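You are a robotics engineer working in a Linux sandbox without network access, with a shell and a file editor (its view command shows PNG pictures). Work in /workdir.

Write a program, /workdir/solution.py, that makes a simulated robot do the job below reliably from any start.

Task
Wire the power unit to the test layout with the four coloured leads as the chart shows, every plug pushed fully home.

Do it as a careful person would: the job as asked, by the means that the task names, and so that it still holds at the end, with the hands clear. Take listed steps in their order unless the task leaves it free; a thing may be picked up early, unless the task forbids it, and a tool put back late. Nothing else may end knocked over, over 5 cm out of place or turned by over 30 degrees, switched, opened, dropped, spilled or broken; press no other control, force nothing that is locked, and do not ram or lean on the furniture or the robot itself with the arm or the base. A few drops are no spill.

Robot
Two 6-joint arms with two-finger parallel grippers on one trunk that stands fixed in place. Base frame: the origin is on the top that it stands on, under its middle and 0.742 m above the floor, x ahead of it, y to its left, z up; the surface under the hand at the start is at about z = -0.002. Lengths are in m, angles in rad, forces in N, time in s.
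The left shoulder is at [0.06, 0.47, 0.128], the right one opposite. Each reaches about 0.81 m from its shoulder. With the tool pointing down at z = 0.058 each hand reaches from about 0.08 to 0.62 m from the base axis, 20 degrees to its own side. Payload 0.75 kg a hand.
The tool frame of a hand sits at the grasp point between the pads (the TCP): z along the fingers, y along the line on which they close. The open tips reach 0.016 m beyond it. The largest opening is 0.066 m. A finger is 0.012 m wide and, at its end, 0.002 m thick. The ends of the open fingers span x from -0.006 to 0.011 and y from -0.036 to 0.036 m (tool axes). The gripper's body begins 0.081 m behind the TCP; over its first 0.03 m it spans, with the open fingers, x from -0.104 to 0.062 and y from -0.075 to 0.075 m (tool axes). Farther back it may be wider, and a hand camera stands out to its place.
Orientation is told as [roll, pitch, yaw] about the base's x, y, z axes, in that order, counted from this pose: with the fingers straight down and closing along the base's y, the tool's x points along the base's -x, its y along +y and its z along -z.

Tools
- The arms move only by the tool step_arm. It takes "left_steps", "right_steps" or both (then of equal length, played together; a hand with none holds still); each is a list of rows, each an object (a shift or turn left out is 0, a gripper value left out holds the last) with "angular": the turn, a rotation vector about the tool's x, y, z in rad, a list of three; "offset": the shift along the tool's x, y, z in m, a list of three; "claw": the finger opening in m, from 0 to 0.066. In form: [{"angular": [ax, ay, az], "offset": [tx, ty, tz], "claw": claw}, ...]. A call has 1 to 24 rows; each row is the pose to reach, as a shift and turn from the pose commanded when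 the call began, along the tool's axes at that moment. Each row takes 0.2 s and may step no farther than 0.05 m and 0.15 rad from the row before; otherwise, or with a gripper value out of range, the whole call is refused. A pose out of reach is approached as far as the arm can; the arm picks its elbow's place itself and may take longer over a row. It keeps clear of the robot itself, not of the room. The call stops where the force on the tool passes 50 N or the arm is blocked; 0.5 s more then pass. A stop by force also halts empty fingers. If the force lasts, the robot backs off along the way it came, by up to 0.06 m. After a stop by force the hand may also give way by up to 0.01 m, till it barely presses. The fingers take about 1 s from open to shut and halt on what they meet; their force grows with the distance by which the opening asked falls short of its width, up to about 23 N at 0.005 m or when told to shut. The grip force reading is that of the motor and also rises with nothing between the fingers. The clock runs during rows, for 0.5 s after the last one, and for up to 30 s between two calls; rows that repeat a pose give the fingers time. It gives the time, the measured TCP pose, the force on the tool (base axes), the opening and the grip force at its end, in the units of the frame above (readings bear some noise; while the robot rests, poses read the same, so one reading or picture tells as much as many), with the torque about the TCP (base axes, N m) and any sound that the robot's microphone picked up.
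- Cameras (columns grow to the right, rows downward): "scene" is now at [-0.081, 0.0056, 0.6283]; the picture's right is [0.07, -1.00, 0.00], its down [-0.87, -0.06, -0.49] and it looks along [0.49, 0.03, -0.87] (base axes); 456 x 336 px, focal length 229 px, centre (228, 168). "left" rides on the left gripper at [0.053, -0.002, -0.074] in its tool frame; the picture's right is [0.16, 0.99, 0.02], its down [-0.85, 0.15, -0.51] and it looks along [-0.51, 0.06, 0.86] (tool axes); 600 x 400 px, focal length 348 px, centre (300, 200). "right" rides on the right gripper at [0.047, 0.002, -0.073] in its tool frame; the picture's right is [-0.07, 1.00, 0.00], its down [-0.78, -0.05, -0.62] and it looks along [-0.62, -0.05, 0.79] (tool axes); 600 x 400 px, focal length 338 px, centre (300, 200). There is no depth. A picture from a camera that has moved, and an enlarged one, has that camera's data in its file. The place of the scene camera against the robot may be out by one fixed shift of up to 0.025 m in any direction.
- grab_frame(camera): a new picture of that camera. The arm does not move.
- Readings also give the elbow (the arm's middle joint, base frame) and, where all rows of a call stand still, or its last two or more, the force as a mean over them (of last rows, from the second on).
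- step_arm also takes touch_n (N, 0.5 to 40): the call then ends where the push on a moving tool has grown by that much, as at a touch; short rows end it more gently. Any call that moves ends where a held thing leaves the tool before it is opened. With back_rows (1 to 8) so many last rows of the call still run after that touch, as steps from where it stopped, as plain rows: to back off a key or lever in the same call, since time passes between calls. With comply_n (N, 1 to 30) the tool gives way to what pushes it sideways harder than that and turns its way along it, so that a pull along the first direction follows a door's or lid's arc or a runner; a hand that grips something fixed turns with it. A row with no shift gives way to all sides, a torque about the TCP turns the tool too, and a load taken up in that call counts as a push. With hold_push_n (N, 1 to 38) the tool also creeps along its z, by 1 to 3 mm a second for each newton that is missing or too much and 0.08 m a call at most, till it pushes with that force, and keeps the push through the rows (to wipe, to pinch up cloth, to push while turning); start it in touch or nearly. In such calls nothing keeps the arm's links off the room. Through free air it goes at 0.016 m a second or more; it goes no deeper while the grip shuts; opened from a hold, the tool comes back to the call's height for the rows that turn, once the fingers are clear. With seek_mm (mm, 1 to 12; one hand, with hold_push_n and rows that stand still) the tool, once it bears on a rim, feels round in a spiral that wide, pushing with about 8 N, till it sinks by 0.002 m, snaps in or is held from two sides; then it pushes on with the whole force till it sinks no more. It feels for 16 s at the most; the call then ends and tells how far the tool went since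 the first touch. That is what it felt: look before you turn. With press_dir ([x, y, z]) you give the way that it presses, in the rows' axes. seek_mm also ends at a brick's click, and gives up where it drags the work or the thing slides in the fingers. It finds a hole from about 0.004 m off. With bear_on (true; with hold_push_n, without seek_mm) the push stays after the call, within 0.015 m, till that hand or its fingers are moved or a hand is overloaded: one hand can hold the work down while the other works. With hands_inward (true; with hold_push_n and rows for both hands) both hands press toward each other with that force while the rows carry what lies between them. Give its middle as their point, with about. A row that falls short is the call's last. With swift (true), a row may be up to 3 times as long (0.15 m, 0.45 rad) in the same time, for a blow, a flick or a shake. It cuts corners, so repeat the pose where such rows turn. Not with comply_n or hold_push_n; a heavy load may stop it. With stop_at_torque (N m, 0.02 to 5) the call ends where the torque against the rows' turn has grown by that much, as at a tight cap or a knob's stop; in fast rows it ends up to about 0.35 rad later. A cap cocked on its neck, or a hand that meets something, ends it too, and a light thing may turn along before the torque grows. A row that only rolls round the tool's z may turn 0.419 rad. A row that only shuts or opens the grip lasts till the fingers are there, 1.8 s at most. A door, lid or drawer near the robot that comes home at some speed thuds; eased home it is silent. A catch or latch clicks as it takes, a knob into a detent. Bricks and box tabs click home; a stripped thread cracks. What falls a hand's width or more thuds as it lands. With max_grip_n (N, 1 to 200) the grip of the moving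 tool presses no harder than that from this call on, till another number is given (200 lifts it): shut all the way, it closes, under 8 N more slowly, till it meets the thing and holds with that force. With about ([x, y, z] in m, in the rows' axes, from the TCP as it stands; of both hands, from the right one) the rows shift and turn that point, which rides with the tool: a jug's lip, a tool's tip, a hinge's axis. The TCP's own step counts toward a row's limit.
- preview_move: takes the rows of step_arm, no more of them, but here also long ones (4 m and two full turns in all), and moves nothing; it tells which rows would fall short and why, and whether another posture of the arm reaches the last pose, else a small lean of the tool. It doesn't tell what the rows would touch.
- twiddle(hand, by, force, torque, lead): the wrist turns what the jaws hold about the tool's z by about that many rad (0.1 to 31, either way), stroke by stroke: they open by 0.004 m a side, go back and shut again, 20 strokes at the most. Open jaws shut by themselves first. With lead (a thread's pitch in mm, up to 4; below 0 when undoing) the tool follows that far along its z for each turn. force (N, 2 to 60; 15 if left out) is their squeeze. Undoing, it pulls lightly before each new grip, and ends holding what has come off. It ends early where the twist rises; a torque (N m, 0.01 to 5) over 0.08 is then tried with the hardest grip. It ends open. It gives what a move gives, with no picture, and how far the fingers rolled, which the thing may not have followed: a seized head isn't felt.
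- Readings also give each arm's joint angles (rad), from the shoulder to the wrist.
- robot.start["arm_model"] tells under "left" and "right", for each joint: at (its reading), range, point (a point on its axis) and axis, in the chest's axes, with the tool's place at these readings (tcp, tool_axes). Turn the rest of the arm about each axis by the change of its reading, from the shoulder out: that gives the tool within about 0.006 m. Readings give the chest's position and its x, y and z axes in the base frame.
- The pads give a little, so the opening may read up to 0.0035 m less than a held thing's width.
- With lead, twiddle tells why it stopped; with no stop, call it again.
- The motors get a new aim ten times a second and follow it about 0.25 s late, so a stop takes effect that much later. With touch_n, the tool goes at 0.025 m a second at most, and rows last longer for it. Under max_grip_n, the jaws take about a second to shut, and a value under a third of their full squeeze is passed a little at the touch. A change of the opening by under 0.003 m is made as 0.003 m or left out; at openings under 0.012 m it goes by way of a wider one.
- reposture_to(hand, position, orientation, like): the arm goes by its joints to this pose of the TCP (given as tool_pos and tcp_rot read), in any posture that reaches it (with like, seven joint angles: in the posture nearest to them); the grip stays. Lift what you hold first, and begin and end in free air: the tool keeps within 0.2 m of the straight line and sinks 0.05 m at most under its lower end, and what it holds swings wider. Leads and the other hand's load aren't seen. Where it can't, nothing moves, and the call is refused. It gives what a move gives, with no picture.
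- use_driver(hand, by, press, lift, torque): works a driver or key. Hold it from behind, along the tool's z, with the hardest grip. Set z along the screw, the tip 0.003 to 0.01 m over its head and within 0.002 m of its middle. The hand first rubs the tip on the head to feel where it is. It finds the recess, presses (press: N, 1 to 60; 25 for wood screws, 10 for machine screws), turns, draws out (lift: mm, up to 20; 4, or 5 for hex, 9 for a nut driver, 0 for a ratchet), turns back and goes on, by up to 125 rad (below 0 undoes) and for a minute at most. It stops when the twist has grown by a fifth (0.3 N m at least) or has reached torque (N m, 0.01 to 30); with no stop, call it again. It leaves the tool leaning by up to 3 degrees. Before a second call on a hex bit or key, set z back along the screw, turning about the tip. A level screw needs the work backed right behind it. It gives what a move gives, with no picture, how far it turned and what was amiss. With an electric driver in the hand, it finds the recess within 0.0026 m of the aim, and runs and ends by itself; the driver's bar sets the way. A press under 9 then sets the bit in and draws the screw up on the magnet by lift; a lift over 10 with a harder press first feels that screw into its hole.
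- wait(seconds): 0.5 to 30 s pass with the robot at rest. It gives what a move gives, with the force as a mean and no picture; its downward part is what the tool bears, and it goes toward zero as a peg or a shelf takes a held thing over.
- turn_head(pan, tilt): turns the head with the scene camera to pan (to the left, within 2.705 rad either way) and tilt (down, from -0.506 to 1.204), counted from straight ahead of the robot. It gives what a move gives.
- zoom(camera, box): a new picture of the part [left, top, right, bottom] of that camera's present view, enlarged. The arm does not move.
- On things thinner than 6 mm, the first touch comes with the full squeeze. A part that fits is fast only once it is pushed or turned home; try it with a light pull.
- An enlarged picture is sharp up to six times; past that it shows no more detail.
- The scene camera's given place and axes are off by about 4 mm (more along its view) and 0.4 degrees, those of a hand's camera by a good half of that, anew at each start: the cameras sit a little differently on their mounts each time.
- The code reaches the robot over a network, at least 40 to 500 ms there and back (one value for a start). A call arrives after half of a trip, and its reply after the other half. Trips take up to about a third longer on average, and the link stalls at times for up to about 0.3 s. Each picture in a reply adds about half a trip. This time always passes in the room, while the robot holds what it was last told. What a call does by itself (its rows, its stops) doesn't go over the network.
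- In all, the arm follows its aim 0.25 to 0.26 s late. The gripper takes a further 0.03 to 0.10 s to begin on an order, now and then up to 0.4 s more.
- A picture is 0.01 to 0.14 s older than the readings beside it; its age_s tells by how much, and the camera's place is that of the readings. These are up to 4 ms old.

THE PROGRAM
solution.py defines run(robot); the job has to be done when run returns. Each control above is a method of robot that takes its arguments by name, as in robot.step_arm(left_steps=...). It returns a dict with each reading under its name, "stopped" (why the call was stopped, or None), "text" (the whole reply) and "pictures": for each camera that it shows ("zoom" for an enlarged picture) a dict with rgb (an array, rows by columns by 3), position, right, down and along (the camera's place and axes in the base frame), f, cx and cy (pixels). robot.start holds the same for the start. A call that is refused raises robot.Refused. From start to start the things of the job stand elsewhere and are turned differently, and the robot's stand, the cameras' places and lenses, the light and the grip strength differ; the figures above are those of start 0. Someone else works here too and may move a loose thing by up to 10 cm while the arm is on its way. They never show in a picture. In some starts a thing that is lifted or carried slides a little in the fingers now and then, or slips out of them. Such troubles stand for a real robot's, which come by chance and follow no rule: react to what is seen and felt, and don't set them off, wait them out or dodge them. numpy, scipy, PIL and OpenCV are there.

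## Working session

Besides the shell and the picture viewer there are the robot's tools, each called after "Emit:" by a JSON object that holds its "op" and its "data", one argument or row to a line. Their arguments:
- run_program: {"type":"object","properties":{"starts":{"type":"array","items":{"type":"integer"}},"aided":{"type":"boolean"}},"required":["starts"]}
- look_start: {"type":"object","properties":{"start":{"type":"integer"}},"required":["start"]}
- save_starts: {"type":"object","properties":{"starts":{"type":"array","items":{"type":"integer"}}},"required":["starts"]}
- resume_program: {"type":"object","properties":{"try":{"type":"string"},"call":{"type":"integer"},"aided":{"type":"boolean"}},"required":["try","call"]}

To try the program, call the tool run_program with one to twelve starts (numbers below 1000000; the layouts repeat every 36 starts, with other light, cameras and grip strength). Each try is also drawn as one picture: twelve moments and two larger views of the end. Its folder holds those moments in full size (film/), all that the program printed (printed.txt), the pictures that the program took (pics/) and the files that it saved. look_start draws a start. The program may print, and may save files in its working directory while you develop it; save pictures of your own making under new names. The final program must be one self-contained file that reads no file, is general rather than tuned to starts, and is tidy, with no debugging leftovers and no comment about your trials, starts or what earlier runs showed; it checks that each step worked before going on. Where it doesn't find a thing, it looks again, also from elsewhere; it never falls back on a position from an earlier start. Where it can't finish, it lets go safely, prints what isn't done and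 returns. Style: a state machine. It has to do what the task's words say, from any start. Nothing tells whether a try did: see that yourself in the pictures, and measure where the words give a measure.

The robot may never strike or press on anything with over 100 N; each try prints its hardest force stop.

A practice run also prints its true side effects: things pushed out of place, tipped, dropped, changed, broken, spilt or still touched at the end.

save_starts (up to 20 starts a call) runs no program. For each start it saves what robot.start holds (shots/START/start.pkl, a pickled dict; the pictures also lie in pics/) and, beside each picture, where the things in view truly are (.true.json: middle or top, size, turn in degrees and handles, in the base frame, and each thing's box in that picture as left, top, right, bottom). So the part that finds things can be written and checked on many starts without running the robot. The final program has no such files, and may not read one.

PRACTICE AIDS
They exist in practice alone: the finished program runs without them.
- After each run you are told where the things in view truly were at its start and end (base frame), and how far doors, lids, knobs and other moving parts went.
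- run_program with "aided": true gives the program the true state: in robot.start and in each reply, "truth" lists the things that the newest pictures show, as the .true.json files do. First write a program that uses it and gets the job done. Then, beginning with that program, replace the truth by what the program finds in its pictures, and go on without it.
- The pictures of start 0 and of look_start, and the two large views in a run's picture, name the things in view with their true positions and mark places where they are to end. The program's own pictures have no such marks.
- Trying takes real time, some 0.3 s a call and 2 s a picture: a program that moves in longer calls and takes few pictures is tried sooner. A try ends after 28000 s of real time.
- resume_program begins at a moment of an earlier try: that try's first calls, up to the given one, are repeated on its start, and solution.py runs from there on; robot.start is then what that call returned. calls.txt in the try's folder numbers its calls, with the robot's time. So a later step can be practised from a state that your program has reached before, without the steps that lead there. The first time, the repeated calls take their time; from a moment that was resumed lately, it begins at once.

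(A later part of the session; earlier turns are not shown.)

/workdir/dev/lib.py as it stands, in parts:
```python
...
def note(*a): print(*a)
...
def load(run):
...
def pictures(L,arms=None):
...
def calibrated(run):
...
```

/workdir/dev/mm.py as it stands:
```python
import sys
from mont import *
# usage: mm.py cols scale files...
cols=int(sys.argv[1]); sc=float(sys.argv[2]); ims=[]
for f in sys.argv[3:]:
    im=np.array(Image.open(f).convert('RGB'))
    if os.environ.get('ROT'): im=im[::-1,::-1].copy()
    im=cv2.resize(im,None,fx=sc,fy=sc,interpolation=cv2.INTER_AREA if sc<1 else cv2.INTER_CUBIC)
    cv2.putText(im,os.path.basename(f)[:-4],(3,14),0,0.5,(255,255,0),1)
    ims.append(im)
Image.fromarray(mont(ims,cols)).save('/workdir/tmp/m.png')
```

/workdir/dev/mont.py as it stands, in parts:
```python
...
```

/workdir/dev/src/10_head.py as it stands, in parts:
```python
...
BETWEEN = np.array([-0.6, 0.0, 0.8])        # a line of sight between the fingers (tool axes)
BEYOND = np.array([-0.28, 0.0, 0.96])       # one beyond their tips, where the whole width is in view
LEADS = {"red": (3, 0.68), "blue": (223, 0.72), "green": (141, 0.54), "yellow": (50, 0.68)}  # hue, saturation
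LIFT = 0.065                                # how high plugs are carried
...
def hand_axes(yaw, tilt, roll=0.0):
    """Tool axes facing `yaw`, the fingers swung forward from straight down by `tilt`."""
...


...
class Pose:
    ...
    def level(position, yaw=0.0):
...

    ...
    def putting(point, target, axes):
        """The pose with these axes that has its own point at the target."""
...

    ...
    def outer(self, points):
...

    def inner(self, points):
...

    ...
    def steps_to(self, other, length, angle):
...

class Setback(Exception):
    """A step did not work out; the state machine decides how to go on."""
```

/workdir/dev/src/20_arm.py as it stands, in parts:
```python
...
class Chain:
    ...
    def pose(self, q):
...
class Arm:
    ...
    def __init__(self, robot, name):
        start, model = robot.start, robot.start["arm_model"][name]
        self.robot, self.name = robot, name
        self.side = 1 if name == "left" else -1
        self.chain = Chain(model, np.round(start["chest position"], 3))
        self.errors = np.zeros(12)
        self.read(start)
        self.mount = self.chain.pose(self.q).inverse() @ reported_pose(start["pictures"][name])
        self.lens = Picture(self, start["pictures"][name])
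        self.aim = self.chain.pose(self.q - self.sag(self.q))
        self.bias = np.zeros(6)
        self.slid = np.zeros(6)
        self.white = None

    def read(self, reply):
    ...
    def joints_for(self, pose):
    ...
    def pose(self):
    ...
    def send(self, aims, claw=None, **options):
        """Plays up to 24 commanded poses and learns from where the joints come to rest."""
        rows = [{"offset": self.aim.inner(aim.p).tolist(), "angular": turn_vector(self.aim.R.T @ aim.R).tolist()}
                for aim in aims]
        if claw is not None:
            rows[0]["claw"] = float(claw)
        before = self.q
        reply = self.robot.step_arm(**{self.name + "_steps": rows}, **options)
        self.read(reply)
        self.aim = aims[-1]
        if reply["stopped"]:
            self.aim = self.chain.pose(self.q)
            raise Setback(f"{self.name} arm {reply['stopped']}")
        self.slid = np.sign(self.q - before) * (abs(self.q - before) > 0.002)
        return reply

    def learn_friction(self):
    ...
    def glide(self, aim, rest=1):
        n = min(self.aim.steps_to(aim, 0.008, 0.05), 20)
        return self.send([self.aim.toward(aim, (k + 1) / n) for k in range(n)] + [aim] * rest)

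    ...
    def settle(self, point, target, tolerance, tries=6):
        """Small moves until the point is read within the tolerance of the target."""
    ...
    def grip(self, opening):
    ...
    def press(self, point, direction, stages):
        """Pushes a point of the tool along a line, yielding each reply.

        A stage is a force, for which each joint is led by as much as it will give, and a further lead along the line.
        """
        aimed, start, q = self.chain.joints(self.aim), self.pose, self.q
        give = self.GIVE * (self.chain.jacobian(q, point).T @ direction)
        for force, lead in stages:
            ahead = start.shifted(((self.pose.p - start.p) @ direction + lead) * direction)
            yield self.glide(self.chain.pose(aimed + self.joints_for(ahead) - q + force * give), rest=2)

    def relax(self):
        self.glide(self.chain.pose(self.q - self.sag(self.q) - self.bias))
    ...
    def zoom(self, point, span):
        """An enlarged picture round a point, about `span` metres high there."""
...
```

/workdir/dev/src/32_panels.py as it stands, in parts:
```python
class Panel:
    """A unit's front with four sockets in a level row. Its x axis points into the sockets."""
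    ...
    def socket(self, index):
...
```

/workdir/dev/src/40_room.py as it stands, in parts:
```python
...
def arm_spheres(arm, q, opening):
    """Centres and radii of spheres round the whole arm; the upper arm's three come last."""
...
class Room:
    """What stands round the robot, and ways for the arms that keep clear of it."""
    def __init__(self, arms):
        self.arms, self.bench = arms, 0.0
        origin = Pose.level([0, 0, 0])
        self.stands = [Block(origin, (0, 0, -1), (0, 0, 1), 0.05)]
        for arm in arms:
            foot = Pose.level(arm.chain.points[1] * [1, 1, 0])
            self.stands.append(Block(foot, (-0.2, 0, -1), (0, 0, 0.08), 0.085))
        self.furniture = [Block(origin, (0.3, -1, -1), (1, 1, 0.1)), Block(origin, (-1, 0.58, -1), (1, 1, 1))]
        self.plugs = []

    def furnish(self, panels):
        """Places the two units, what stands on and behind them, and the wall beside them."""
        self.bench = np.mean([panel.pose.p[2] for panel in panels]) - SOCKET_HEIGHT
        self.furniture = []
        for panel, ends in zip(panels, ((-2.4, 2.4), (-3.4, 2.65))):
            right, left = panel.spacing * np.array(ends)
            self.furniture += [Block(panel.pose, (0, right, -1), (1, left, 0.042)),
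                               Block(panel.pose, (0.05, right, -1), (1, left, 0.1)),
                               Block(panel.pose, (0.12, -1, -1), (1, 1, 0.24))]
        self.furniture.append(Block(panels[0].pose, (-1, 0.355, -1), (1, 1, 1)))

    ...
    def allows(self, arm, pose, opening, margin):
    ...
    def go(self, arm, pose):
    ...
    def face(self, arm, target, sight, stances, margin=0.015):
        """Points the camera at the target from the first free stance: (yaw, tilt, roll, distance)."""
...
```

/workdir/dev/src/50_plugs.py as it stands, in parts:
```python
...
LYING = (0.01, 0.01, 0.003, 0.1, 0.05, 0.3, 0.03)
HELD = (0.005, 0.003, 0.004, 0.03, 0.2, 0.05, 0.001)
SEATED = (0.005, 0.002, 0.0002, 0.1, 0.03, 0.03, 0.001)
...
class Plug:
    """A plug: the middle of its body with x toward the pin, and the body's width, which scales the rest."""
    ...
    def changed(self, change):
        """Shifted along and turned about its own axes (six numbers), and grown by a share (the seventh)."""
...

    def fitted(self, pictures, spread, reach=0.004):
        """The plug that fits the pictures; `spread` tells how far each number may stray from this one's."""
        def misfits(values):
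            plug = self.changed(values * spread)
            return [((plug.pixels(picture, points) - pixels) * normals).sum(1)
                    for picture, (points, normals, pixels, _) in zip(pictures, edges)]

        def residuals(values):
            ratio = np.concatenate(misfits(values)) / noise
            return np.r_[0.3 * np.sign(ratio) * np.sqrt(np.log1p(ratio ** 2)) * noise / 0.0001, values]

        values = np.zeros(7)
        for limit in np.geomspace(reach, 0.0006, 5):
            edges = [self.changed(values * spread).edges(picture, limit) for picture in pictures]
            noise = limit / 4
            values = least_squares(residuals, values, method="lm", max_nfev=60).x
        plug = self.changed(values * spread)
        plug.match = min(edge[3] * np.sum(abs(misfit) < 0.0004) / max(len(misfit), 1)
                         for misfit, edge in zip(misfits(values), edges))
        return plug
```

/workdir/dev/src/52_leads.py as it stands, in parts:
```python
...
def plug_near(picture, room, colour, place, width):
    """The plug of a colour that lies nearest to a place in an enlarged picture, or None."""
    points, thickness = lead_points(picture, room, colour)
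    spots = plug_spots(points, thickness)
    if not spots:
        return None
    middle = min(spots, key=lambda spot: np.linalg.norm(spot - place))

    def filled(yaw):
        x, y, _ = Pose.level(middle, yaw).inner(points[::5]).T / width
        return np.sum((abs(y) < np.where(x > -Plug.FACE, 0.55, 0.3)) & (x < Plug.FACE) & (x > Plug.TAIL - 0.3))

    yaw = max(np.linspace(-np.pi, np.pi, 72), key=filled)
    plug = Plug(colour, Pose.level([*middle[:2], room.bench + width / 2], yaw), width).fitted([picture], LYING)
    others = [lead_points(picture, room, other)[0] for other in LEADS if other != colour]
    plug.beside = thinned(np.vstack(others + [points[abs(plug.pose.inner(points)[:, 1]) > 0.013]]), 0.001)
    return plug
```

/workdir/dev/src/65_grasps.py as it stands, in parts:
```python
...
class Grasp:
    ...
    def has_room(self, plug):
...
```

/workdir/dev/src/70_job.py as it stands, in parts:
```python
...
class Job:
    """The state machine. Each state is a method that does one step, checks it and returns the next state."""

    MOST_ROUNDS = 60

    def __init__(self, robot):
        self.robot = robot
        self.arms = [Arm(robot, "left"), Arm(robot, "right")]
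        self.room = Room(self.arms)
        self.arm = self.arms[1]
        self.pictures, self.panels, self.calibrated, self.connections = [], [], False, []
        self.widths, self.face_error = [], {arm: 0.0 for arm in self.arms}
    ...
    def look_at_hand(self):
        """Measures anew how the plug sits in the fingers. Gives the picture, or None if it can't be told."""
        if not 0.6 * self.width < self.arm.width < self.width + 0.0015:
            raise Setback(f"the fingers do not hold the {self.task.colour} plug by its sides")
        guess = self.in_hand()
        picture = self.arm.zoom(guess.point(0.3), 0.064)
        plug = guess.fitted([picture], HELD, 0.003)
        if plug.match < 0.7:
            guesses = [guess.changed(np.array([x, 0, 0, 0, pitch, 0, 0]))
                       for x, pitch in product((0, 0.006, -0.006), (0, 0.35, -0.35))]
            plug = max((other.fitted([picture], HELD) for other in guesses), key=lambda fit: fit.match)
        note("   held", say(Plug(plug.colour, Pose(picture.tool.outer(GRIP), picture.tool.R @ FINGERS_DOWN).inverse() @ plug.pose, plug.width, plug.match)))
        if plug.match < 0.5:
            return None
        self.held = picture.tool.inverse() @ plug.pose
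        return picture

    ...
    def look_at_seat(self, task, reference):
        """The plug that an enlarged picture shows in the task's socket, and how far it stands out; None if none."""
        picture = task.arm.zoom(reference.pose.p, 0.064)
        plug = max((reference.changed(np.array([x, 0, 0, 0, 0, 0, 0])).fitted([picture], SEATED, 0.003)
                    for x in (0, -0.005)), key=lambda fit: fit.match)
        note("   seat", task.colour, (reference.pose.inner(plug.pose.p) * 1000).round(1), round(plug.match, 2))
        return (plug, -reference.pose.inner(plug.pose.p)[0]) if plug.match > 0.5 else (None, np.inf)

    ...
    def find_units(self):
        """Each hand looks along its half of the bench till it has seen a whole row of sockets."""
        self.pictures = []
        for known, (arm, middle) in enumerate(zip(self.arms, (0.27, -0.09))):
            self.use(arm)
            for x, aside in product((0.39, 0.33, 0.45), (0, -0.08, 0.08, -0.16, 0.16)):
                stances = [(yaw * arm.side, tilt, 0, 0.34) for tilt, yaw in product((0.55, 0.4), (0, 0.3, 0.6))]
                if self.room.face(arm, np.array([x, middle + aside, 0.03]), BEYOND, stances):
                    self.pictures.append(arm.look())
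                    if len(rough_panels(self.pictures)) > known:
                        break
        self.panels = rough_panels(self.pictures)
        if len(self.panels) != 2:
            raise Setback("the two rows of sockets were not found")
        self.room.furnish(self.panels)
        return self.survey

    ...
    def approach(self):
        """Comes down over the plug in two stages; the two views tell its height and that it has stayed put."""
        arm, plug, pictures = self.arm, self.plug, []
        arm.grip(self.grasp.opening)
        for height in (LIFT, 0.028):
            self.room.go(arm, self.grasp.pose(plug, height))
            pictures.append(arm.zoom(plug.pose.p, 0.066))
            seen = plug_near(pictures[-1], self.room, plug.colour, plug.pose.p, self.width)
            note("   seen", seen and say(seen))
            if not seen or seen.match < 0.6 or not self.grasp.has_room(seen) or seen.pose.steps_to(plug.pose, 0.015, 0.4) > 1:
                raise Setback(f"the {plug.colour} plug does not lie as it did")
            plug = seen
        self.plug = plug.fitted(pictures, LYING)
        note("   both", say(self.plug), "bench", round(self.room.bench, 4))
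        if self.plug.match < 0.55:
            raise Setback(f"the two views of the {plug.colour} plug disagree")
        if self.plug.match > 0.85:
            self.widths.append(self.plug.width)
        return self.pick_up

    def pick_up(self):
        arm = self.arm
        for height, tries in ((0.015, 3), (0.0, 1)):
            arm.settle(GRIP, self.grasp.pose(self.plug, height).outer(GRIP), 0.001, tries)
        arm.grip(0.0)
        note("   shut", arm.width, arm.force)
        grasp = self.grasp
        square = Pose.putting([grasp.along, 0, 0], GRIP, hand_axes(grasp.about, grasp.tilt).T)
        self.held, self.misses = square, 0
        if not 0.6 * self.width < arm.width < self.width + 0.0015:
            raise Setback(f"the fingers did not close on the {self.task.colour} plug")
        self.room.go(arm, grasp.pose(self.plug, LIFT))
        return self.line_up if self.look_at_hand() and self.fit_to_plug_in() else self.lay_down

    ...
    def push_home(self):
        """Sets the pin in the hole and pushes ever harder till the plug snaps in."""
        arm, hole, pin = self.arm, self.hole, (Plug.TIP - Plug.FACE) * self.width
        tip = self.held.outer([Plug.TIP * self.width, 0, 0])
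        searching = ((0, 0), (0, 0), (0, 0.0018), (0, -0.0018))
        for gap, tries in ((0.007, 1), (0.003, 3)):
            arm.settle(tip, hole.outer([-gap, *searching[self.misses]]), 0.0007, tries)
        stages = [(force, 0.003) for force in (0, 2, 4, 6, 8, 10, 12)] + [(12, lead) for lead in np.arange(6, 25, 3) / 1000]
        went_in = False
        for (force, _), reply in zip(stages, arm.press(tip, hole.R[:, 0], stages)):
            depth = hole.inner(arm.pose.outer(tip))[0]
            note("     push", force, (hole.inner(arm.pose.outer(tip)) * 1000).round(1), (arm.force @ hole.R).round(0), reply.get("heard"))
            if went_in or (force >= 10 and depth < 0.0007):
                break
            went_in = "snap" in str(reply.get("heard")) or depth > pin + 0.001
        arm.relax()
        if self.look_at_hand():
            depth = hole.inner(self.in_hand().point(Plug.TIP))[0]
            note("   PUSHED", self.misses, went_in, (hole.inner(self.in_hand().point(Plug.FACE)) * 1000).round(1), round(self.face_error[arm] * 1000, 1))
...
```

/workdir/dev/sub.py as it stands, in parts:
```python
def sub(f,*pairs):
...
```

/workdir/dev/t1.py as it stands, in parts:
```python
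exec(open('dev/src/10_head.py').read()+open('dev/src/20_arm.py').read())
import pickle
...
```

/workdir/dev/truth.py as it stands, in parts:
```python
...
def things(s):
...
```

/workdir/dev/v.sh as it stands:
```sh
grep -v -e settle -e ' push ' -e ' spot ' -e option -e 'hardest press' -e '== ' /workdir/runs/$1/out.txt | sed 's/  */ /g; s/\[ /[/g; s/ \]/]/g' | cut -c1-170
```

```bash
cd /workdir/dev; python3 - <<'E'
from sub import sub
sub('src/10_head.py',("BEYOND = np.array","AT_TIPS = np.array([-0.44, 0.0, 0.9])       # one past their tips\nBEYOND = np.array"))
sub('src/40_room.py',("(-1, 0.58, -1), (1, 1, 1))]","(-1, 0.56, -1), (1, 1, 1))]"),
("def furnish(self, panels):\n        \"\"\"Places the two units, what stands on and behind them, and the wall beside them.\"\"\"",
 "def furnish(self, panels, doubt=0.0):\n        \"\"\"Places the two units, what stands on and behind them, and the wall beside them, nearer by `doubt`.\"\"\""),
("(-1, 0.355, -1)","(-1, 0.335 - doubt, -1)"))
sub('src/52_leads.py',("""    plug = Plug(colour, Pose.level([*middle[:2], room.bench + width / 2], yaw), width).fitted([picture], LYING)
""","""    guesses = [Plug(colour, Pose.level([*middle[:2], room.bench + width / 2], yaw + about), width)
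               for about in (0, np.pi)]
    plug = best_fit(guesses, picture, LYING, 0.92)
"""))
open('src/50_plugs.py','a').write('''def best_fit(guesses, picture, spread, enough):
    """Fits one guess after the other till one matches well enough; gives the best."""
    fits = []
    for guess in guesses:
        fits.append(guess.fitted([picture], spread))
        if fits[-1].match > enough:
            break
    return max(fits, key=lambda fit: fit.match)


''')
sub('src/50_plugs.py',("def fitted(self, pictures, spread, reach=0.004):","def fitted(self, pictures, spread):"),("np.geomspace(reach, 0.0006, 5)","np.geomspace(0.0035, 0.0006, 5)"))
sub('src/70_job.py',("MOST_ROUNDS = 60","MOST_ROUNDS = 22"),
("""        self.room.furnish(self.panels)
        return self.survey""","""        self.room.furnish(self.panels, doubt=0.02)
        return self.survey"""),
("""        plug = guess.fitted([picture], HELD, 0.003)
        if plug.match < 0.7:
            guesses = [guess.changed(np.array([x, 0, 0, 0, pitch, 0, 0]))
                       for x, pitch in product((0, 0.006, -0.006), (0, 0.35, -0.35))]
            plug = max((other.fitted([picture], HELD) for other in guesses), key=lambda fit: fit.match)
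""","""        guesses = [guess.changed(np.array([x, 0, 0, 0, pitch, 0, 0]))
                   for x, pitch in product((0, 0.006, -0.006), (0, 0.35, -0.35))]
        plug = best_fit(guesses, picture, HELD, 0.75)
"""),
("""        plug = max((reference.changed(np.array([x, 0, 0, 0, 0, 0, 0])).fitted([picture], SEATED, 0.003)
                    for x in (0, -0.005)), key=lambda fit: fit.match)
""","""        guesses = [reference.changed(np.array([x, 0, 0, 0, 0, 0, 0])) for x in (0, -0.005)]
        plug = best_fit(guesses, picture, SEATED, 0.95)
"""),
("""        arm, plug, pictures = self.arm, self.plug, []
        arm.grip(self.grasp.opening)
        for height in (LIFT, 0.028):
            self.room.go(arm, self.grasp.pose(plug, height))
            pictures.append(arm.zoom(plug.pose.p, 0.066))
            seen = plug_near(pictures[-1], self.room, plug.colour, plug.pose.p, self.width)
            note("   seen", seen and say(seen))
            if not seen or seen.match < 0.6 or not self.grasp.has_room(seen) or seen.pose.steps_to(plug.pose, 0.015, 0.4) > 1:
                raise Setback(f"the {plug.colour} plug does not lie as it did")
            plug = seen
        self.plug = plug.fitted(pictures, LYING)
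""","""        arm, grasp, plug, pictures = self.arm, self.grasp, self.plug, []
        arm.grip(grasp.opening)
        for distance, leans in ((0.175, (-0.35, -0.2, 0.25, 0)), (0.13, (0, 0.1, -0.1))):
            stances = [(plug.pose.yaw + grasp.about, grasp.tilt + lean, grasp.roll, distance) for lean in leans]
            if not self.room.face(arm, plug.pose.p, AT_TIPS, stances, 0.005):
                self.room.go(arm, grasp.pose(plug, 0.025))
            pictures.append(arm.zoom(plug.pose.p, 0.066))
            before, plug = plug, plug_near(pictures[-1], self.room, plug.colour, plug.pose.p, self.width)
            note("   seen", plug and say(plug))
            if not plug or plug.match < 0.6:
                raise Setback(f"the {before.colour} plug is no longer where it was")
            if plug.pose.steps_to(before.pose, 0.012, 0.25) > 1 or not grasp.has_room(plug):
                self.loose = [plug]
                return self.choose
        self.plug = plug.fitted(pictures, LYING)
"""),
("for height, tries in ((0.015, 3), (0.0, 1)):","for height, tries in ((0.015, 2), (0.008, 1), (0.0, 2)):"),
("""        for gap, tries in ((0.007, 1), (0.003, 3)):
            arm.settle(tip, hole.outer([-gap, *searching[self.misses]]), 0.0007, tries)
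        stages = [(force, 0.003) for force in (0, 2, 4, 6, 8, 10, 12)] + [(12, lead) for lead in np.arange(6, 25, 3) / 1000]
        went_in = False
        for (force, _), reply in zip(stages, arm.press(tip, hole.R[:, 0], stages)):
            depth = hole.inner(arm.pose.outer(tip))[0]
            note("     push", force, (hole.inner(arm.pose.outer(tip)) * 1000).round(1), (arm.force @ hole.R).round(0), reply.get("heard"))
            if went_in or (force >= 10 and depth < 0.0007):
                break
            went_in = "snap" in str(reply.get("heard")) or depth > pin + 0.001
""","""        arm.heard = ""
        for depth, tries in ((-0.007, 1), (-0.0035, 2), (-0.001, 2), (0.0015, 1)):
            arm.settle(tip, hole.outer([depth, *searching[self.misses]]), 0.0008, tries)
        stages = [(force, 0.001) for force in range(2, 13, 2)] + [(12, lead / 1000) for lead in range(4, 26, 3)]
        depths, went_in = [], False
        for _ in arm.press(tip, hole.R[:, 0], stages):
            depths.append(hole.inner(arm.pose.outer(tip))[0])
            note("     push", stages[len(depths) - 1], (hole.inner(arm.pose.outer(tip)) * 1000).round(1), (arm.force @ hole.R).round(0), arm.heard)
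            if went_in or (len(depths) > 6 and depths[-1] - depths[-6] < 0.0004):
                break
            went_in = "snap" in arm.heard or depths[-1] > pin + 0.003
"""))
sub('src/20_arm.py',("        self.white = None\n","        self.white, self.heard = None, \"\"\n"),
("        self.read(reply)\n        self.aim = aims[-1]\n","        self.read(reply)\n        self.heard += str(reply.get(\"heard\", \"\"))\n        self.aim = aims[-1]\n"),
("(abs(self.q - before) > 0.002)\n        return reply\n","(abs(self.q - before) > 0.002)\n"),
("        return self.send([self.aim.toward","        self.send([self.aim.toward"),
("Pushes a point of the tool along a line, yielding each reply.","Pushes a point of the tool along a line, yielding after each stage."),
("            yield self.glide(self.chain.pose(aimed + self.joints_for(ahead) - q + force * give), rest=2)\n","            self.glide(self.chain.pose(aimed + self.joints_for(ahead) - q + force * give), rest=2)\n            yield\n"))
E
sh build.sh
```

```text
(no output)
```

Emit:
{"op": "run_program", "data": {
  "starts": [9,28,31,14]
}}

```text
start 9: the program ran to its end; ended at 652 s after 494 calls; force stops 0; side effects: none; picture: runs/015_start9/film.png
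truly, at the start (base frame, m): red lead middle [0.263, 0.01, 0.0]; red plug middle [0.284, 0.273, 0.004], turned 96.0 degrees; red plug middle [0.245, -0.278, 0.004], turned 121.0 degrees; blue lead middle [0.102, 0.001, 0.0]; blue plug middle [0.176, 0.248, 0.004], turned 112.0 degrees; blue plug middle [0.126, -0.282, 0.004], turned 68.0 degrees; green lead middle [0.333, 0.109, 0.0]; green plug middle [0.348, 0.392, 0.004], turned 115.0 degrees; green plug middle [0.327, -0.169, 0.004], turned 111.0 degrees; yellow lead middle [0.215, 0.097, 0.0]; yellow plug middle [0.23, 0.389, 0.004], turned 100.0 degrees; yellow plug middle [0.188, -0.185, 0.004], turned 55.0 degrees; test layout chart middle [0.621, 0.06, 0.132], turned -92.0 degrees
truly, at the end (base frame, m): red lead middle [0.298, 0.108, 0.011]; red plug middle [0.378, -0.123, 0.03], turned -81.0 degrees; blue lead middle [0.246, 0.156, 0.009]; blue plug middle [0.394, 0.298, 0.03], turned -20.0 degrees; blue plug middle [0.383, 0.006, 0.03], turned -91.0 degrees; green lead middle [0.281, 0.038, 0.007]; green plug middle [0.376, -0.187, 0.03], turned -42.0 degrees; yellow lead middle [0.241, 0.084, 0.009]; yellow model paint pot middle [0.625, -0.341, 0.023], turned 3.0 degrees; grey model paint pot middle [0.628, -0.241, 0.023], turned 93.0 degrees; blue model paint pot middle [0.656, -0.298, 0.023], turned 40.0 degrees; brown model paint pot middle [0.649, -0.42, 0.023], turned -81.0 degrees; test layout chart middle [0.621, 0.06, 0.132], turned -92.0 degrees

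start 28: the program ran to its end; ended at 742 s after 558 calls; force stops 0; side effects: none; picture: runs/015_start28/film.png
truly, at the start (base frame, m): red lead middle [0.355, -0.139, 0.001]; red plug middle [0.319, 0.155, 0.004], turned 15.0 degrees; red plug middle [0.393, -0.434, 0.004], turned 119.0 degrees; blue lead middle [0.202, -0.058, 0.001]; blue plug middle [0.207, 0.227, 0.004], turned 53.0 degrees; blue plug middle [0.18, -0.342, 0.004], turned 20.0 degrees; green lead middle [0.276, 0.009, 0.001]; green plug middle [0.237, 0.306, 0.004], turned -76.0 degrees; green plug middle [0.317, -0.289, 0.004], turned -91.0 degrees; yellow lead middle [0.347, 0.043, 0.001]; yellow plug middle [0.34, 0.34, 0.004], turned 46.0 degrees; yellow plug middle [0.325, -0.251, 0.004], turned -15.0 degrees; test layout chart middle [0.64, -0.027, 0.135], turned -94.0 degrees; grey model paint pot middle [0.599, -0.38, 0.022], turned 14.0 degrees
truly, at the end (base frame, m): red lead middle [0.348, 0.029, 0.013]; red plug middle [0.423, 0.278, 0.031], turned -132.0 degrees; red plug middle [0.388, -0.194, 0.031], turned 84.0 degrees; blue lead middle [0.267, 0.089, 0.009]; blue plug middle [0.397, -0.064, 0.03], turned -17.0 degrees; green lead middle [0.291, -0.031, 0.01]; green plug middle [0.383, -0.26, 0.031], turned -90.0 degrees; yellow lead middle [0.331, 0.009, 0.011]; yellow plug middle [0.393, -0.129, 0.031], turned -21.0 degrees; grey model paint pot middle [0.599, -0.38, 0.022], turned 14.0 degrees; brown model paint pot middle [0.617, -0.504, 0.022], turned -119.0 degrees; blue model paint pot middle [0.659, -0.403, 0.022], turned 27.0 degrees; yellow model paint pot middle [0.651, -0.455, 0.022], turned -23.0 degrees

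start 31: the program ran to its end; ended at 1185 s after 770 calls; force stops 0; side effects: none; picture: runs/015_start31/film.png
truly, at the start (base frame, m): red lead middle [0.221, 0.055, 0.001]; red plug middle [0.21, 0.307, 0.005], turned 104.0 degrees; red plug middle [0.203, -0.222, 0.005], turned 117.0 degrees; blue lead middle [0.129, 0.074, 0.001]; blue plug middle [0.14, 0.363, 0.005], turned 29.0 degrees; blue plug middle [0.143, -0.215, 0.005], turned 71.0 degrees; green lead middle [0.303, 0.186, 0.001]; green plug middle [0.202, 0.43, 0.005], turned 100.0 degrees; green plug middle [0.326, -0.076, 0.005], turned 86.0 degrees; yellow lead middle [0.175, 0.062, 0.001]; yellow plug middle [0.158, 0.363, 0.005], turned -69.0 degrees; yellow plug middle [0.18, -0.238, 0.005], turned -104.0 degrees; test layout chart middle [0.595, 0.152, 0.134], turned -89.0 degrees
truly, at the end (base frame, m): red lead middle [0.24, 0.091, 0.005]; red plug middle [0.21, 0.314, 0.005], turned 104.0 degrees; red plug middle [0.358, -0.04, 0.032], turned -48.0 degrees; blue lead middle [0.22, -0.085, 0.002]; blue plug middle [0.134, 0.165, 0.005], turned 9.0 degrees; blue plug middle [0.24, -0.187, 0.005], turned 22.0 degrees; green lead middle [0.26, 0.133, 0.006]; green plug middle [0.204, 0.422, 0.005], turned 125.0 degrees; green plug middle [0.36, -0.108, 0.032], turned 83.0 degrees; yellow lead middle [0.182, 0.109, 0.005]; yellow plug middle [0.157, 0.368, 0.005], turned 26.0 degrees; yellow plug middle [0.357, 0.027, 0.032], turned -57.0 degrees; test layout chart middle [0.595, 0.152, 0.134], turned -89.0 degrees; blue model paint pot middle [0.609, -0.237, 0.021], turned 50.0 degrees; yellow model paint pot middle [0.657, -0.31, 0.021], turned -58.0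 degrees; brown model paint pot middle [0.675, -0.382, 0.021], turned -88.0 degrees

start 14: the program ran to its end; ended at 1160 s after 759 calls; force stops 3, the hardest at 58 N; side effects: none; picture: runs/015_start14/film.png
truly, at the start (base frame, m): red lead middle [0.327, -0.002, -0.006]; red plug middle [0.358, 0.298, -0.002], turned 1.0 degrees; red plug middle [0.298, -0.301, -0.002], turned 169.0 degrees; blue lead middle [0.121, 0.028, -0.006]; blue plug middle [0.121, 0.301, -0.002], turned 48.0 degrees; blue plug middle [0.151, -0.261, -0.002], turned 83.0 degrees; green lead middle [0.306, 0.123, -0.006]; green plug middle [0.347, 0.421, -0.002], turned -1.0 degrees; green plug middle [0.267, -0.175, -0.002], turned 168.0 degrees; yellow lead middle [0.186, 0.137, -0.006]; yellow plug middle [0.214, 0.407, -0.002], turned 44.0 degrees; yellow plug middle [0.208, -0.137, -0.002], turned 155.0 degrees; test layout chart middle [0.6, 0.076, 0.128], turned -94.0 degrees; grey model paint pot middle [0.595, -0.184, 0.015], turned 107.0 degrees
truly, at the end (base frame, m): red lead middle [0.22, -0.054, 0.002]; red plug middle [0.31, 0.129, -0.002], turned 143.0 degrees; red plug middle [0.347, -0.082, 0.025], turned -54.0 degrees; blue lead middle [0.222, 0.205, 0.004]; blue plug middle [0.371, 0.34, 0.025], turned -160.0 degrees; green lead middle [0.253, 0.076, 0.001]; green plug middle [0.368, 0.286, 0.025], turned 139.0 degrees; green plug middle [0.347, -0.15, 0.025], turned 46.0 degrees; yellow lead middle [0.219, 0.08, 0.004]; yellow plug middle [0.365, 0.232, 0.025], turned -170.0 degrees; yellow plug middle [0.353, -0.014, 0.025], turned 3.0 degrees; yellow model paint pot middle [0.573, -0.365, 0.015], turned -80.0 degrees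; blue model paint pot middle [0.594, -0.286, 0.015], turned 56.0 degrees; grey model paint pot middle [0.595, -0.184, 0.015], turned 107.0 degrees; brown model paint pot middle [0.646, -0.427, 0.015], turned -39.0 degrees; test layout chart middle [0.6, 0.076, 0.128], turned -94.0 degrees
```

```bash
cd /workdir; cat > dev/w.sh <<'E'
# short view: troubles and pushes only
for r in "$@"; do echo "--- $r"; sh /workdir/dev/v.sh $r | grep -v -e ' seen ' -e ' held ' -e ' hole ' -e ' seat ' -e ' both ' -e 'shut 0.01[01]' -e labels -e ' cpu ' | sed 's/\(CAL 0.....[0-9]\)[0-9]*\( \[[^]]*\]\).*/\1\2/' | cut -c1-130 | awk '/PUSHED 0 True/{s=s" "$1 $5; next}{print} END{print "ok:" s}'; done
E
sh dev/w.sh 015_start9 015_start28 015_start31 015_start14
```

```text
--- 015_start9
[55] CAL 0.00032 [42, 34]
[209] PUSHED 0 False [-8.8 -6.2 -4.9] -1.4
[227] PUSHED 1 True [0.4 -0.5 0.2] -1.6
[494] All four leads are wired as the chart shows.
ok: [112][-1. [162][-0.3 [276][0.5 [325][0.3 [374][-1.1 [423][0.9 [470][0.6
--- 015_start28
[56] CAL 0.00031 [46, 43]
[99] lay at [0.26 -0.23 0.0032] 1.0
[378] drag [0.3188 0.1097 0.013] [0.266 0.2699 0.0406]
[384] shut 0.002 [-6.32 6.3 13.3]
[449] approach: no free way for the left arm
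[558] All four leads are wired as the chart shows.
ok: [161][0.5 [214][-1. [262][2.2 [310][-1.3 [357][-1.9 [435][1.7 [492][-0.2 [534][-1.7
--- 015_start31
[54] CAL 0.00032 [42, 37]
[244] lay at [0.245 -0.185 0.0036] 1.0
[278] lay at [0.245 -0.185 0.0035] 1.0
[310] lay at [0.245 -0.185 0.0036] 1.0
[331] drag [0.2605 -0.23 0.013] [0.2482 -0.0975 0.0416]
[336] shut 0.0016 [0.2 -0.21 2.44]
[367] lay at [0.245 -0.17 0.0036] 1.0
[397] lay at [0.245 -0.185 0.0036] 1.0
[430] lay at [0.245 -0.185 0.0036] 1.0
[449] drag [0.2614 -0.2139 0.013] [0.3084 -0.2392 0.0422]
[454] shut 0.0016 [0.7 -0.73 4.36]
[487] lay at [0.245 -0.185 0.0036] 1.0
[521] lay at [0.245 -0.185 0.0036] 1.0
[552] lay at [0.245 -0.185 0.0036] 1.0
[571] drag [0.2407 -0.2314 0.013] [0.2484 -0.0988 0.0417]
[576] shut 0.0018 [-0.92 -1.37 9.26]
[609] lay at [0.245 -0.185 0.0035] 1.0
[641] lay at [0.245 -0.185 0.0035] 1.0
[673] lay at [0.245 -0.185 0.0035] 1.0
[691] drag [0.2737 -0.1787 0.013] [0.3057 -0.2442 0.0416]
[696] shut 0.0022 [-1.89 0.36 4.06]
[729] lay at [0.245 -0.185 0.0035] 1.0
[762] lay at [0.245 -0.185 0.0035] 1.0
[770] Not done: the red lead is not plugged into the power unit.
[770] Not done: the blue lead is not plugged into the power unit.
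[770] Not done: the green lead is not plugged into the power unit.
[770] Not done: the yellow lead is not plugged into the power unit.
[770] Not done: the blue lead is not plugged into the test layout.
ok: [115][-0.3 [164][-0.6 [216][0.8
--- 015_start14
[71] CAL 0.00044 [51, 46]
[300] shut 0.0148 [-2.14 -0.18 3.87]
[300] pick_up: the fingers did not close on the red plug
[331] shut 0.0148 [-3. 1.19 3.39]
[331] pick_up: the fingers did not close on the red plug
[366] shut 0.0133 [1.4 -0.65 -0.06]
[528] drag [0.2164 -0.0406 0.0088] [-0.2403 0.3083 0.0398]
[533] shut 0.0025 [-0.96 2.28 6.29]
[535] !! stopped in row 12 (left hand): the force on the tool passed its limit at 54 N (the readings are from after the stop); the
[535] drag_clear: left arm stopped in row 12 (left hand): the force on the tool passed its limit at 54 N (the readings are from af
[577] drag [0.2659 0.0232 0.0088] [0.1268 -0.0897 0.04]
[582] shut 0.0022 [-2.34 4.41 8.35]
[584] drag_clear: the left arm fell short of its goal
[590] scan_bench: the left arm fell short of its goal
[604] drag [0.3026 0.1462 0.0088] [0.2679 0.0526 0.0378]
[609] shut 0.0029 [-0.11 -0.17 0.91]
[638] lay at [0.29 0.1 -0.0006] 1.0
[661] drag [0.2211 -0.0932 0.0088] [-0.0027 0.2816 0.0347]
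[667] shut 0.0032 [0.1 -3.36 6.14]
[669] !! stopped in row 14 (left hand): the force on the tool passed its limit at 58 N (the readings are from after the stop); the
[669] drag_clear: left arm stopped in row 14 (left hand): the force on the tool passed its limit at 58 N (the readings are from af
[697] shut 0.0133 [-0.66 2.35 0.89]
[723] !! stopped in row 2 (left hand): the force on the tool passed its limit at 50 N (the readings are from after the stop); the 
[723] push_home: left arm stopped in row 2 (left hand): the force on the tool passed its limit at 50 N (the readings are from afte
[746] drag [0.3354 0.3982 0.0089] [0.256 0.1007 0.0347]
[751] shut 0.0022 [-1.03 0. 2.43]
[759] Not done: the red lead is not plugged into the power unit.
ok: [128][0.4 [176][-0.1 [222][-0.3 [269][1.2 [388][1.7 [438][-1.1 [486][0.8
```

```bash
cd /workdir; cat > dev/r.sh <<'E'
grep -v 'hardest' /workdir/runs/$1/out.txt | sed 's/  */ /g; s/\[ /[/g; s/ \]/]/g; s/about=//; s/tilt=//; s/roll=//; s/along=//; s/opening=//' | awk -F'[][]' -v a=$2 -v b=$3 '$2>=a && $2<=b' | cut -c1-120
E
sh dev/r.sh 015_start31 228 280 | grep -v -e settle -e '== '; echo; sh dev/r.sh 015_start14 278 368 | grep -v -e '== ' | grep -v 'spot [byg]' | grep -v 'option [byg]' | head -50; sh dev/r.sh 015_start14 492 528 | grep -v -e '== '
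```

```text
[232] option blue Grasp(0, 0.38, 0.22, -0.002, 0.027)
[236] seen blue [143.1 -214.2 3.7] ypr [-115.6 0.3 0.4] w 13.09 m 1.00
[238] seen blue [143.2 -214.5 3.5] ypr [-115.8 -1.3 0.1] w 13.07 m 1.00
[238] both blue [143.2 -214. 4.] ypr [-115.9 -0.7 0.5] w 13.06 m 0.97 bench -0.003
[242] shut 0.0119 [0.05 0.26 1.04]
[244] held blue [2.4 -0.3 -3.] ypr [0.1 18.2 0.7] w 13.06 m 0.84
[244] lay at [0.245 -0.185 0.0036] 1.0
[256] spot blue [0.136 0.239 0.002] blue [137.4 245.4 3.6] ypr [-92. -0.2 1.4] w 12.85 m 0.37
[257] spot blue [0.237 -0.188 0.002] blue [237.3 -187.8 3.5] ypr [67.1 0.1 -0.7] w 13.03 m 0.33
[260] spot blue [0.235 -0.193 0.002] blue [235.3 -192.5 3.6] ypr [67.7 0.6 -0.2] w 13.05 m 1.00
[266] option blue Grasp(0, 0.38, 0, -0.002, 0.027)
[269] seen blue [235.4 -192.1 3.8] ypr [67.6 0.1 0.3] w 13.11 m 1.00
[271] seen blue [235.5 -191.7 3.9] ypr [67.5 -0.5 0.2] w 13.10 m 1.00
[271] both blue [235.2 -192.6 4.8] ypr [67.6 -0.1 0.2] w 13.00 m 1.00 bench -0.003
[276] shut 0.0118 [-1.49 -1.14 0.43]
[278] held blue [2.4 -0.6 -1.9] ypr [0.1 20.6 1.] w 13.03 m 0.99
[278] lay at [0.245 -0.185 0.0035] 1.0

[282] spot red [0.356 0.293 -0.002] red [355. 295. -0.9] ypr [99.6 -0.5 1.7] w 13.03 m 0.93
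[290] option red Grasp(3.141592653589793, 0.0, 0.42, -0.002, 0.027)
[293] seen red [355.2 294.3 -1.1] ypr [99.6 -0. 2.6] w 13.03 m 1.00
[295] seen red [355.4 294.5 -0.7] ypr [100.1 -0.8 -0.1] w 13.13 m 0.93
[295] both red [355.5 294.3 -1.] ypr [99.2 0.4 -0.4] w 13.11 m 0.82 bench -0.0072
[296] settle [1.3 -0.7 -0.2] [-2. 0. 1.]
[297] settle [-0.4 0.3 -0.3] [-1. 1. -0.]
[298] settle [-1.2 1.4 0.3] [-0. -0. 0.]
[299] settle [0.4 -0.6 -0.6] [-2. -1. 7.]
[300] shut 0.0148 [-2.14 -0.18 3.87]
[300] pick_up: the fingers did not close on the red plug
[303] settle [0.5 -0.1 2.4] [0. -1. -2.]
[311] spot red [0.355 0.294 -0.002] red [353.5 295.8 -0.8] ypr [101. -0.7 1.9] w 13.05 m 1.00
[320] option red Grasp(3.141592653589793, 0.0, 0.42, -0.002, 0.027)
[323] seen red [353.7 295.3 -0.9] ypr [100.9 -0.5 2.] w 13.08 m 1.00
[325] seen red [353.6 295.5 -0.8] ypr [101.3 -0.9 0.4] w 13.13 m 0.93
[325] both red [353.8 295.3 -1.1] ypr [100.8 -0.3 1.1] w 13.13 m 0.93 bench -0.0072
[326] settle [1.3 -0.8 -0.1] [-2. 2. 0.]
[327] settle [-0.3 0.7 0.] [-0. 0. 0.]
[328] settle [-0.4 1.2 0.2] [0. 0. 1.]
[329] settle [1.2 -0.7 -0.7] [-3. -0. 7.]
[330] settle [1. -0.8 -0.7] [-8. 3. 9.]
[331] shut 0.0148 [-3. 1.19 3.39]
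[331] pick_up: the fingers did not close on the red plug
[334] settle [-0.7 0.4 2.2] [0. 0. -1.]
[344] spot red [0.355 0.294 -0.002] red [354.2 296. -1.] ypr [100.3 0.8 2.2] w 12.97 m 1.00
[352] spot red [0.371 0.216 -0.002] None
[353] spot red [0.367 0.248 -0.002] red [353.7 295.5 -1.1] ypr [101.7 -0.8 2.1] w 12.98 m 0.51
[355] option red Grasp(3.141592653589793, 0.0, 0.42, -0.002, 0.027)
[358] seen green [338.4 387.2 -1.1] ypr [82.5 0.4 -0.1] w 13.03 m 1.00
[360] seen green [338.3 387.7 -1.4] ypr [82.5 -0.4 -0.1] w 13.04 m 1.00
[360] both green [338. 386.7 -0.4] ypr [82.5 0.2 -0.1] w 13.00 m 1.00 bench -0.0072
[361] settle [1.8 1.2 1.] [0. -0. 1.]
[362] settle [1.3 -0.6 1.7] [-2. 0. 0.]
[363] settle [-0.5 -0.7 0.] [-1. 0. 1.]
[364] settle [-1.1 0.3 0.2] [1. -0. 2.]
[365] settle [0.4 -0.6 0.] [1. -1. -2.]
[366] shut 0.0133 [1.4 -0.65 -0.06]
[368] held green [-0.2 0.4 -1.3] ypr [-0.4 26.8 2.4] w 13.09 m 0.72
[496] spot red [0.354 0.301 -0.002] red [361.5 299.3 0.] ypr [-18.4 -0.2 -3.9] w 13.29 m 0.16
[502] option red None
[520] spot red [0.354 0.303 -0.002] red [353.5 303.5 -0.6] ypr [11.7 -0. -0.] w 13.13 m 0.15
[525] spot red [0.353 0.298 -0.002] red [352.5 304.5 -0.5] ypr [-80.2 -0.3 0.2] w 13.18 m 0.28
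[526] spot red [0.372 0.201 -0.002] red [376.5 202.8 -0.2] ypr [-90.3 -0.4 0.4] w 13.15 m 0.20
[528] option red None
[528] drag [0.2164 -0.0406 0.0088] [-0.2403 0.3083 0.0398]
```

```bash
cd /workdir; python3 dev/mm.py 3 1 $(ls runs/015_start14/film/*.png | sed -n '4p;6p;8p;9p;10p;12p')
```

```text
(no output)
```

View /workdir/tmp/m.png

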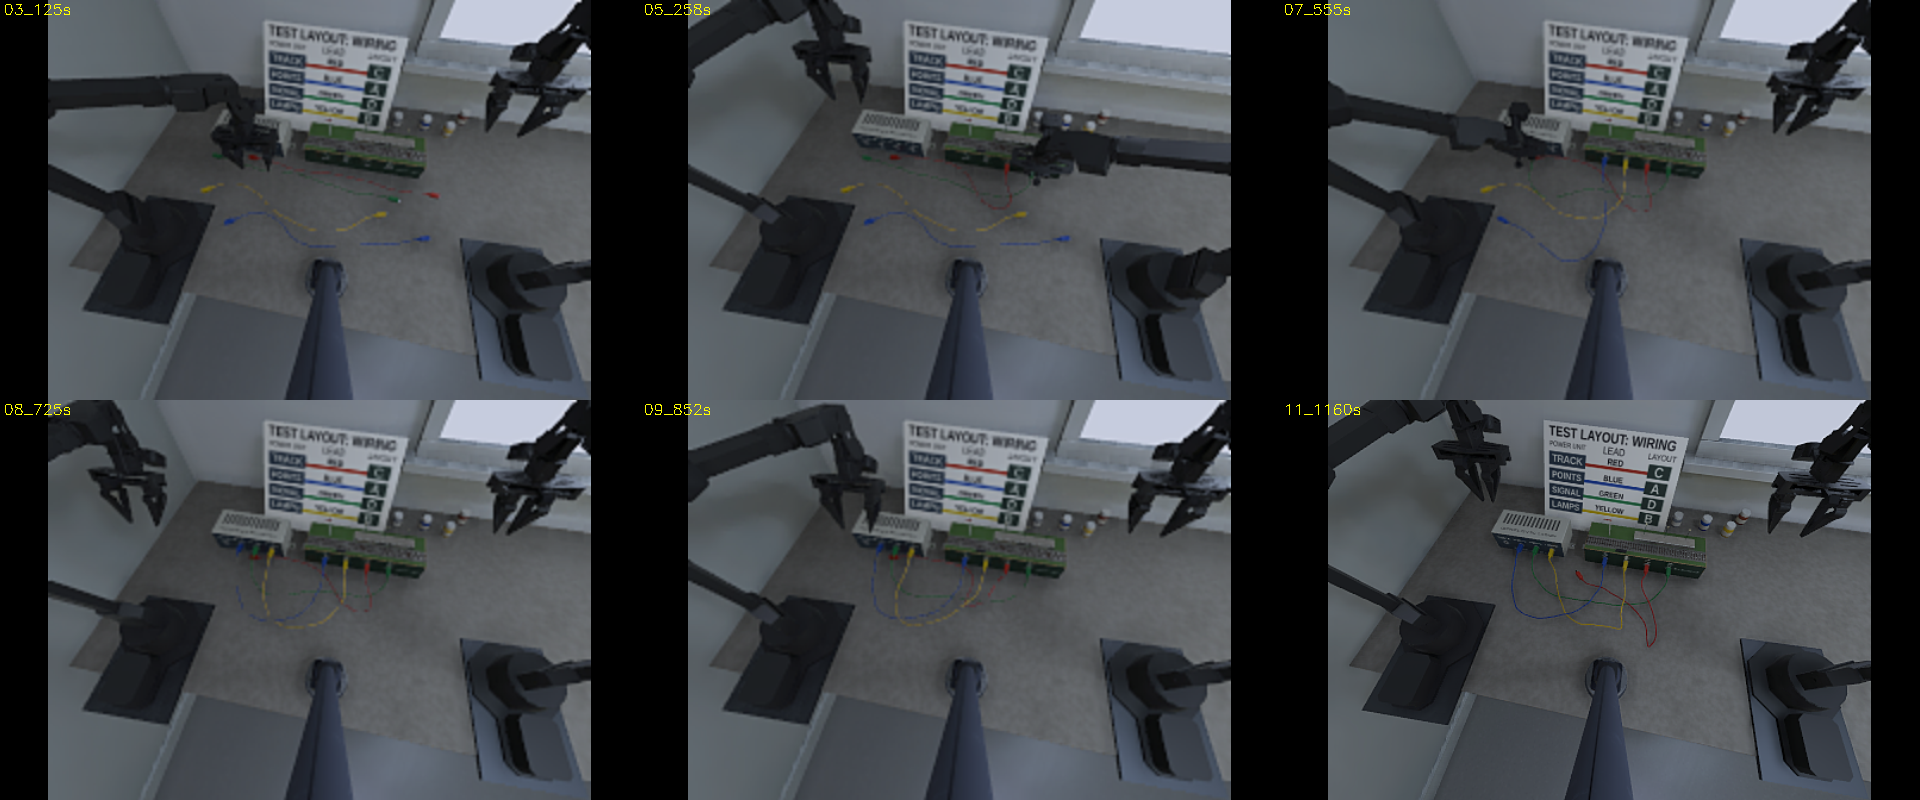

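```bash
cd /workdir/dev; cat >> lib.py <<'E'
def why(room,arm,pose,opening):
    q=arm.joints_for(pose);centres,radii=arm_spheres(arm,q,opening);other=room.arms[arm is room.arms[0]];others,sizes=arm_spheres(other,other.q,other.width)
    G={f'furn{k}':b.distance(centres)-radii for k,b in enumerate(room.furniture+room.plugs)}
    G.update({f'stand{k}':b.distance(centres[:-3])-radii[:-3] for k,b in enumerate(room.stands)})
    G.update(other=cdist(others,centres)-sizes[:,None]-radii-0.03,own=cdist(centres[-3:],centres[:-6])-radii[-3:,None]-radii[:-6],bench=centres[:,2]-radii-room.bench+0.008,lim=0.3*(np.r_[q-arm.chain.limits[:,0],arm.chain.limits[:,1]-q,q[[2,4]]-0.25]-0.04))
    return q,[(k,int(v.argmin()),round(float(v.min()),4)) for k,v in sorted(G.items(),key=lambda kv:kv[1].min())[:3]]
def state(run,i):
    L,arms,P,panels=calibrated(run);room=Room([arms['left'],arms['right']]);room.furnish(panels)
    for n,k,o in L[:i+1]:
        if n=='step_arm':
            for a in arms.values(): a.read(o)
    return L,arms,{p.i:p for p in P},panels,room
E
python3 - <<'E'
from lib import *
L,arms,P,panels,room=state('015_start31',278)
a=arms['right'];s=panels[1].socket(0)
for tilt in (0.15,.25,.35,.5,.7):
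    print(tilt,why(room,a,Pose.putting(GRIP,s.outer([-0.016,0,0]),hand_axes(s.yaw,tilt)),0.012))
print(a.chain.limits)
E
```

```text
0.15 (array([ 1.1464,  1.1918,  0.1995, -0.1749,  1.6827,  1.0326]), [('lim', 12, -0.0271), ('furn4', 24, 0.0021), ('furn3', 15, 0.0107)])
0.25 (array([ 1.1768,  1.1955,  0.1995, -0.2669,  1.6385,  1.0547]), [('lim', 12, -0.0271), ('furn3', 15, 0.0121), ('furn4', 24, 0.0129)])
0.35 (array([ 1.2072,  1.2028,  0.1995, -0.3608,  1.5959,  1.0813]), [('lim', 12, -0.0271), ('furn3', 7, 0.0125), ('furn4', 24, 0.0235)])
0.5 (array([ 1.2523,  1.1192,  0.4046, -0.5093,  1.4434,  1.1766]), [('furn3', 3, 0.0094), ('lim', 7, 0.0187), ('bench', 1, 0.0375)])
0.7 (array([ 1.3088,  1.0172,  0.685 , -0.7375,  1.2754,  1.3677]), [('furn3', 3, 0.0097), ('bench', 1, 0.0369), ('lim', 7, 0.0494)])
[[-3.0543  3.0543]
 [-1.8151  1.2217]
 [ 0.0349  3.1067]
 [-3.0543  3.0543]
 [-1.8326  2.1991]
 [-3.0543  3.0543]]
```

```bash
cd /workdir/dev; cat >> lib.py <<'E'
def true_room(s):
    from truth import things
    c=[t for t in things(s) if 'chart' in t['name']][0]
    yaw=np.radians([v for k,v in c.items() if 'turn' in k or 'yaw' in k][0]+90)
    F=Pose.level([*c['centre'][:2],c['foot_top_z'][0]+0.033],yaw)
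    panels=[Panel([*F.outer([-0.225,0.205,0]),yaw,0.053]),Panel([*F.outer([-0.225,-0.158,0]),yaw,0.067])]
    st=pickle.load(open(f'/workdir/shots/{s}/start.pkl','rb'))
    class R: start=st
    arms=[Arm(R,'left'),Arm(R,'right')]
    for a in arms: a.q=a.joints_for(Pose(np.array([0.33,0.34*a.side,0.26]),hand_axes(0,-0.2)))
    room=Room(arms);room.furnish(panels)
    return arms,panels,room
E
python3 - <<'E'
from lib import *
for s in range(36):
    if s==3: continue
    arms,panels,room=true_room(s);out=[]
    for a,p in zip(arms,panels):
        for k in range(4):
            so=p.socket(k)
            ok=[t for t in np.arange(.2,.91,.05) if all(room.allows(a,Pose.putting(GRIP,so.outer(d),hand_axes(so.yaw,t)),0.012,0.001) for d in([-0.016,0,0],[-0.055,0,0.04]))]
            if not ok or ok[0]>.21 or ok[-1]<.69: out.append((a.name,k,np.round(ok[:1]+ok[-1:],2),so.p[:2].round(2)))
    if out: print(s,*[' '.join(map(str,o)) for o in out])
E
```

```text
0 left 0 [] [0.35 0.34]
1 left 0 [] [0.31 0.36]
4 left 0 [0.2  0.35] [0.35 0.38]
11 right 0 [0.3 0.9] [0.39 0.07]
17 left 0 [] [0.34 0.36]
18 right 0 [0.4 0.9] [0.38 0.08]
20 left 0 [0.2 0.6] [0.34 0.39]
24 left 0 [0.2  0.45] [0.41 0.41] right 0 [0.35 0.9 ] [0.37 0.07]
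26 left 0 [0.2  0.45] [0.39 0.46] right 0 [] [0.4  0.11]
27 left 0 [0.2 0.5] [0.33 0.47] right 0 [0.9 0.9] [0.34 0.12]
31 right 0 [0.45 0.9 ] [0.37 0.09]
32 left 0 [0.2  0.35] [0.36 0.28]
33 right 0 [0.35 0.9 ] [0.38 0.08]
34 left 0 [0.2  0.65] [0.35 0.35]
35 left 0 [] [0.33 0.35] left 1 [0.9 0.9] [0.34 0.3 ]
```

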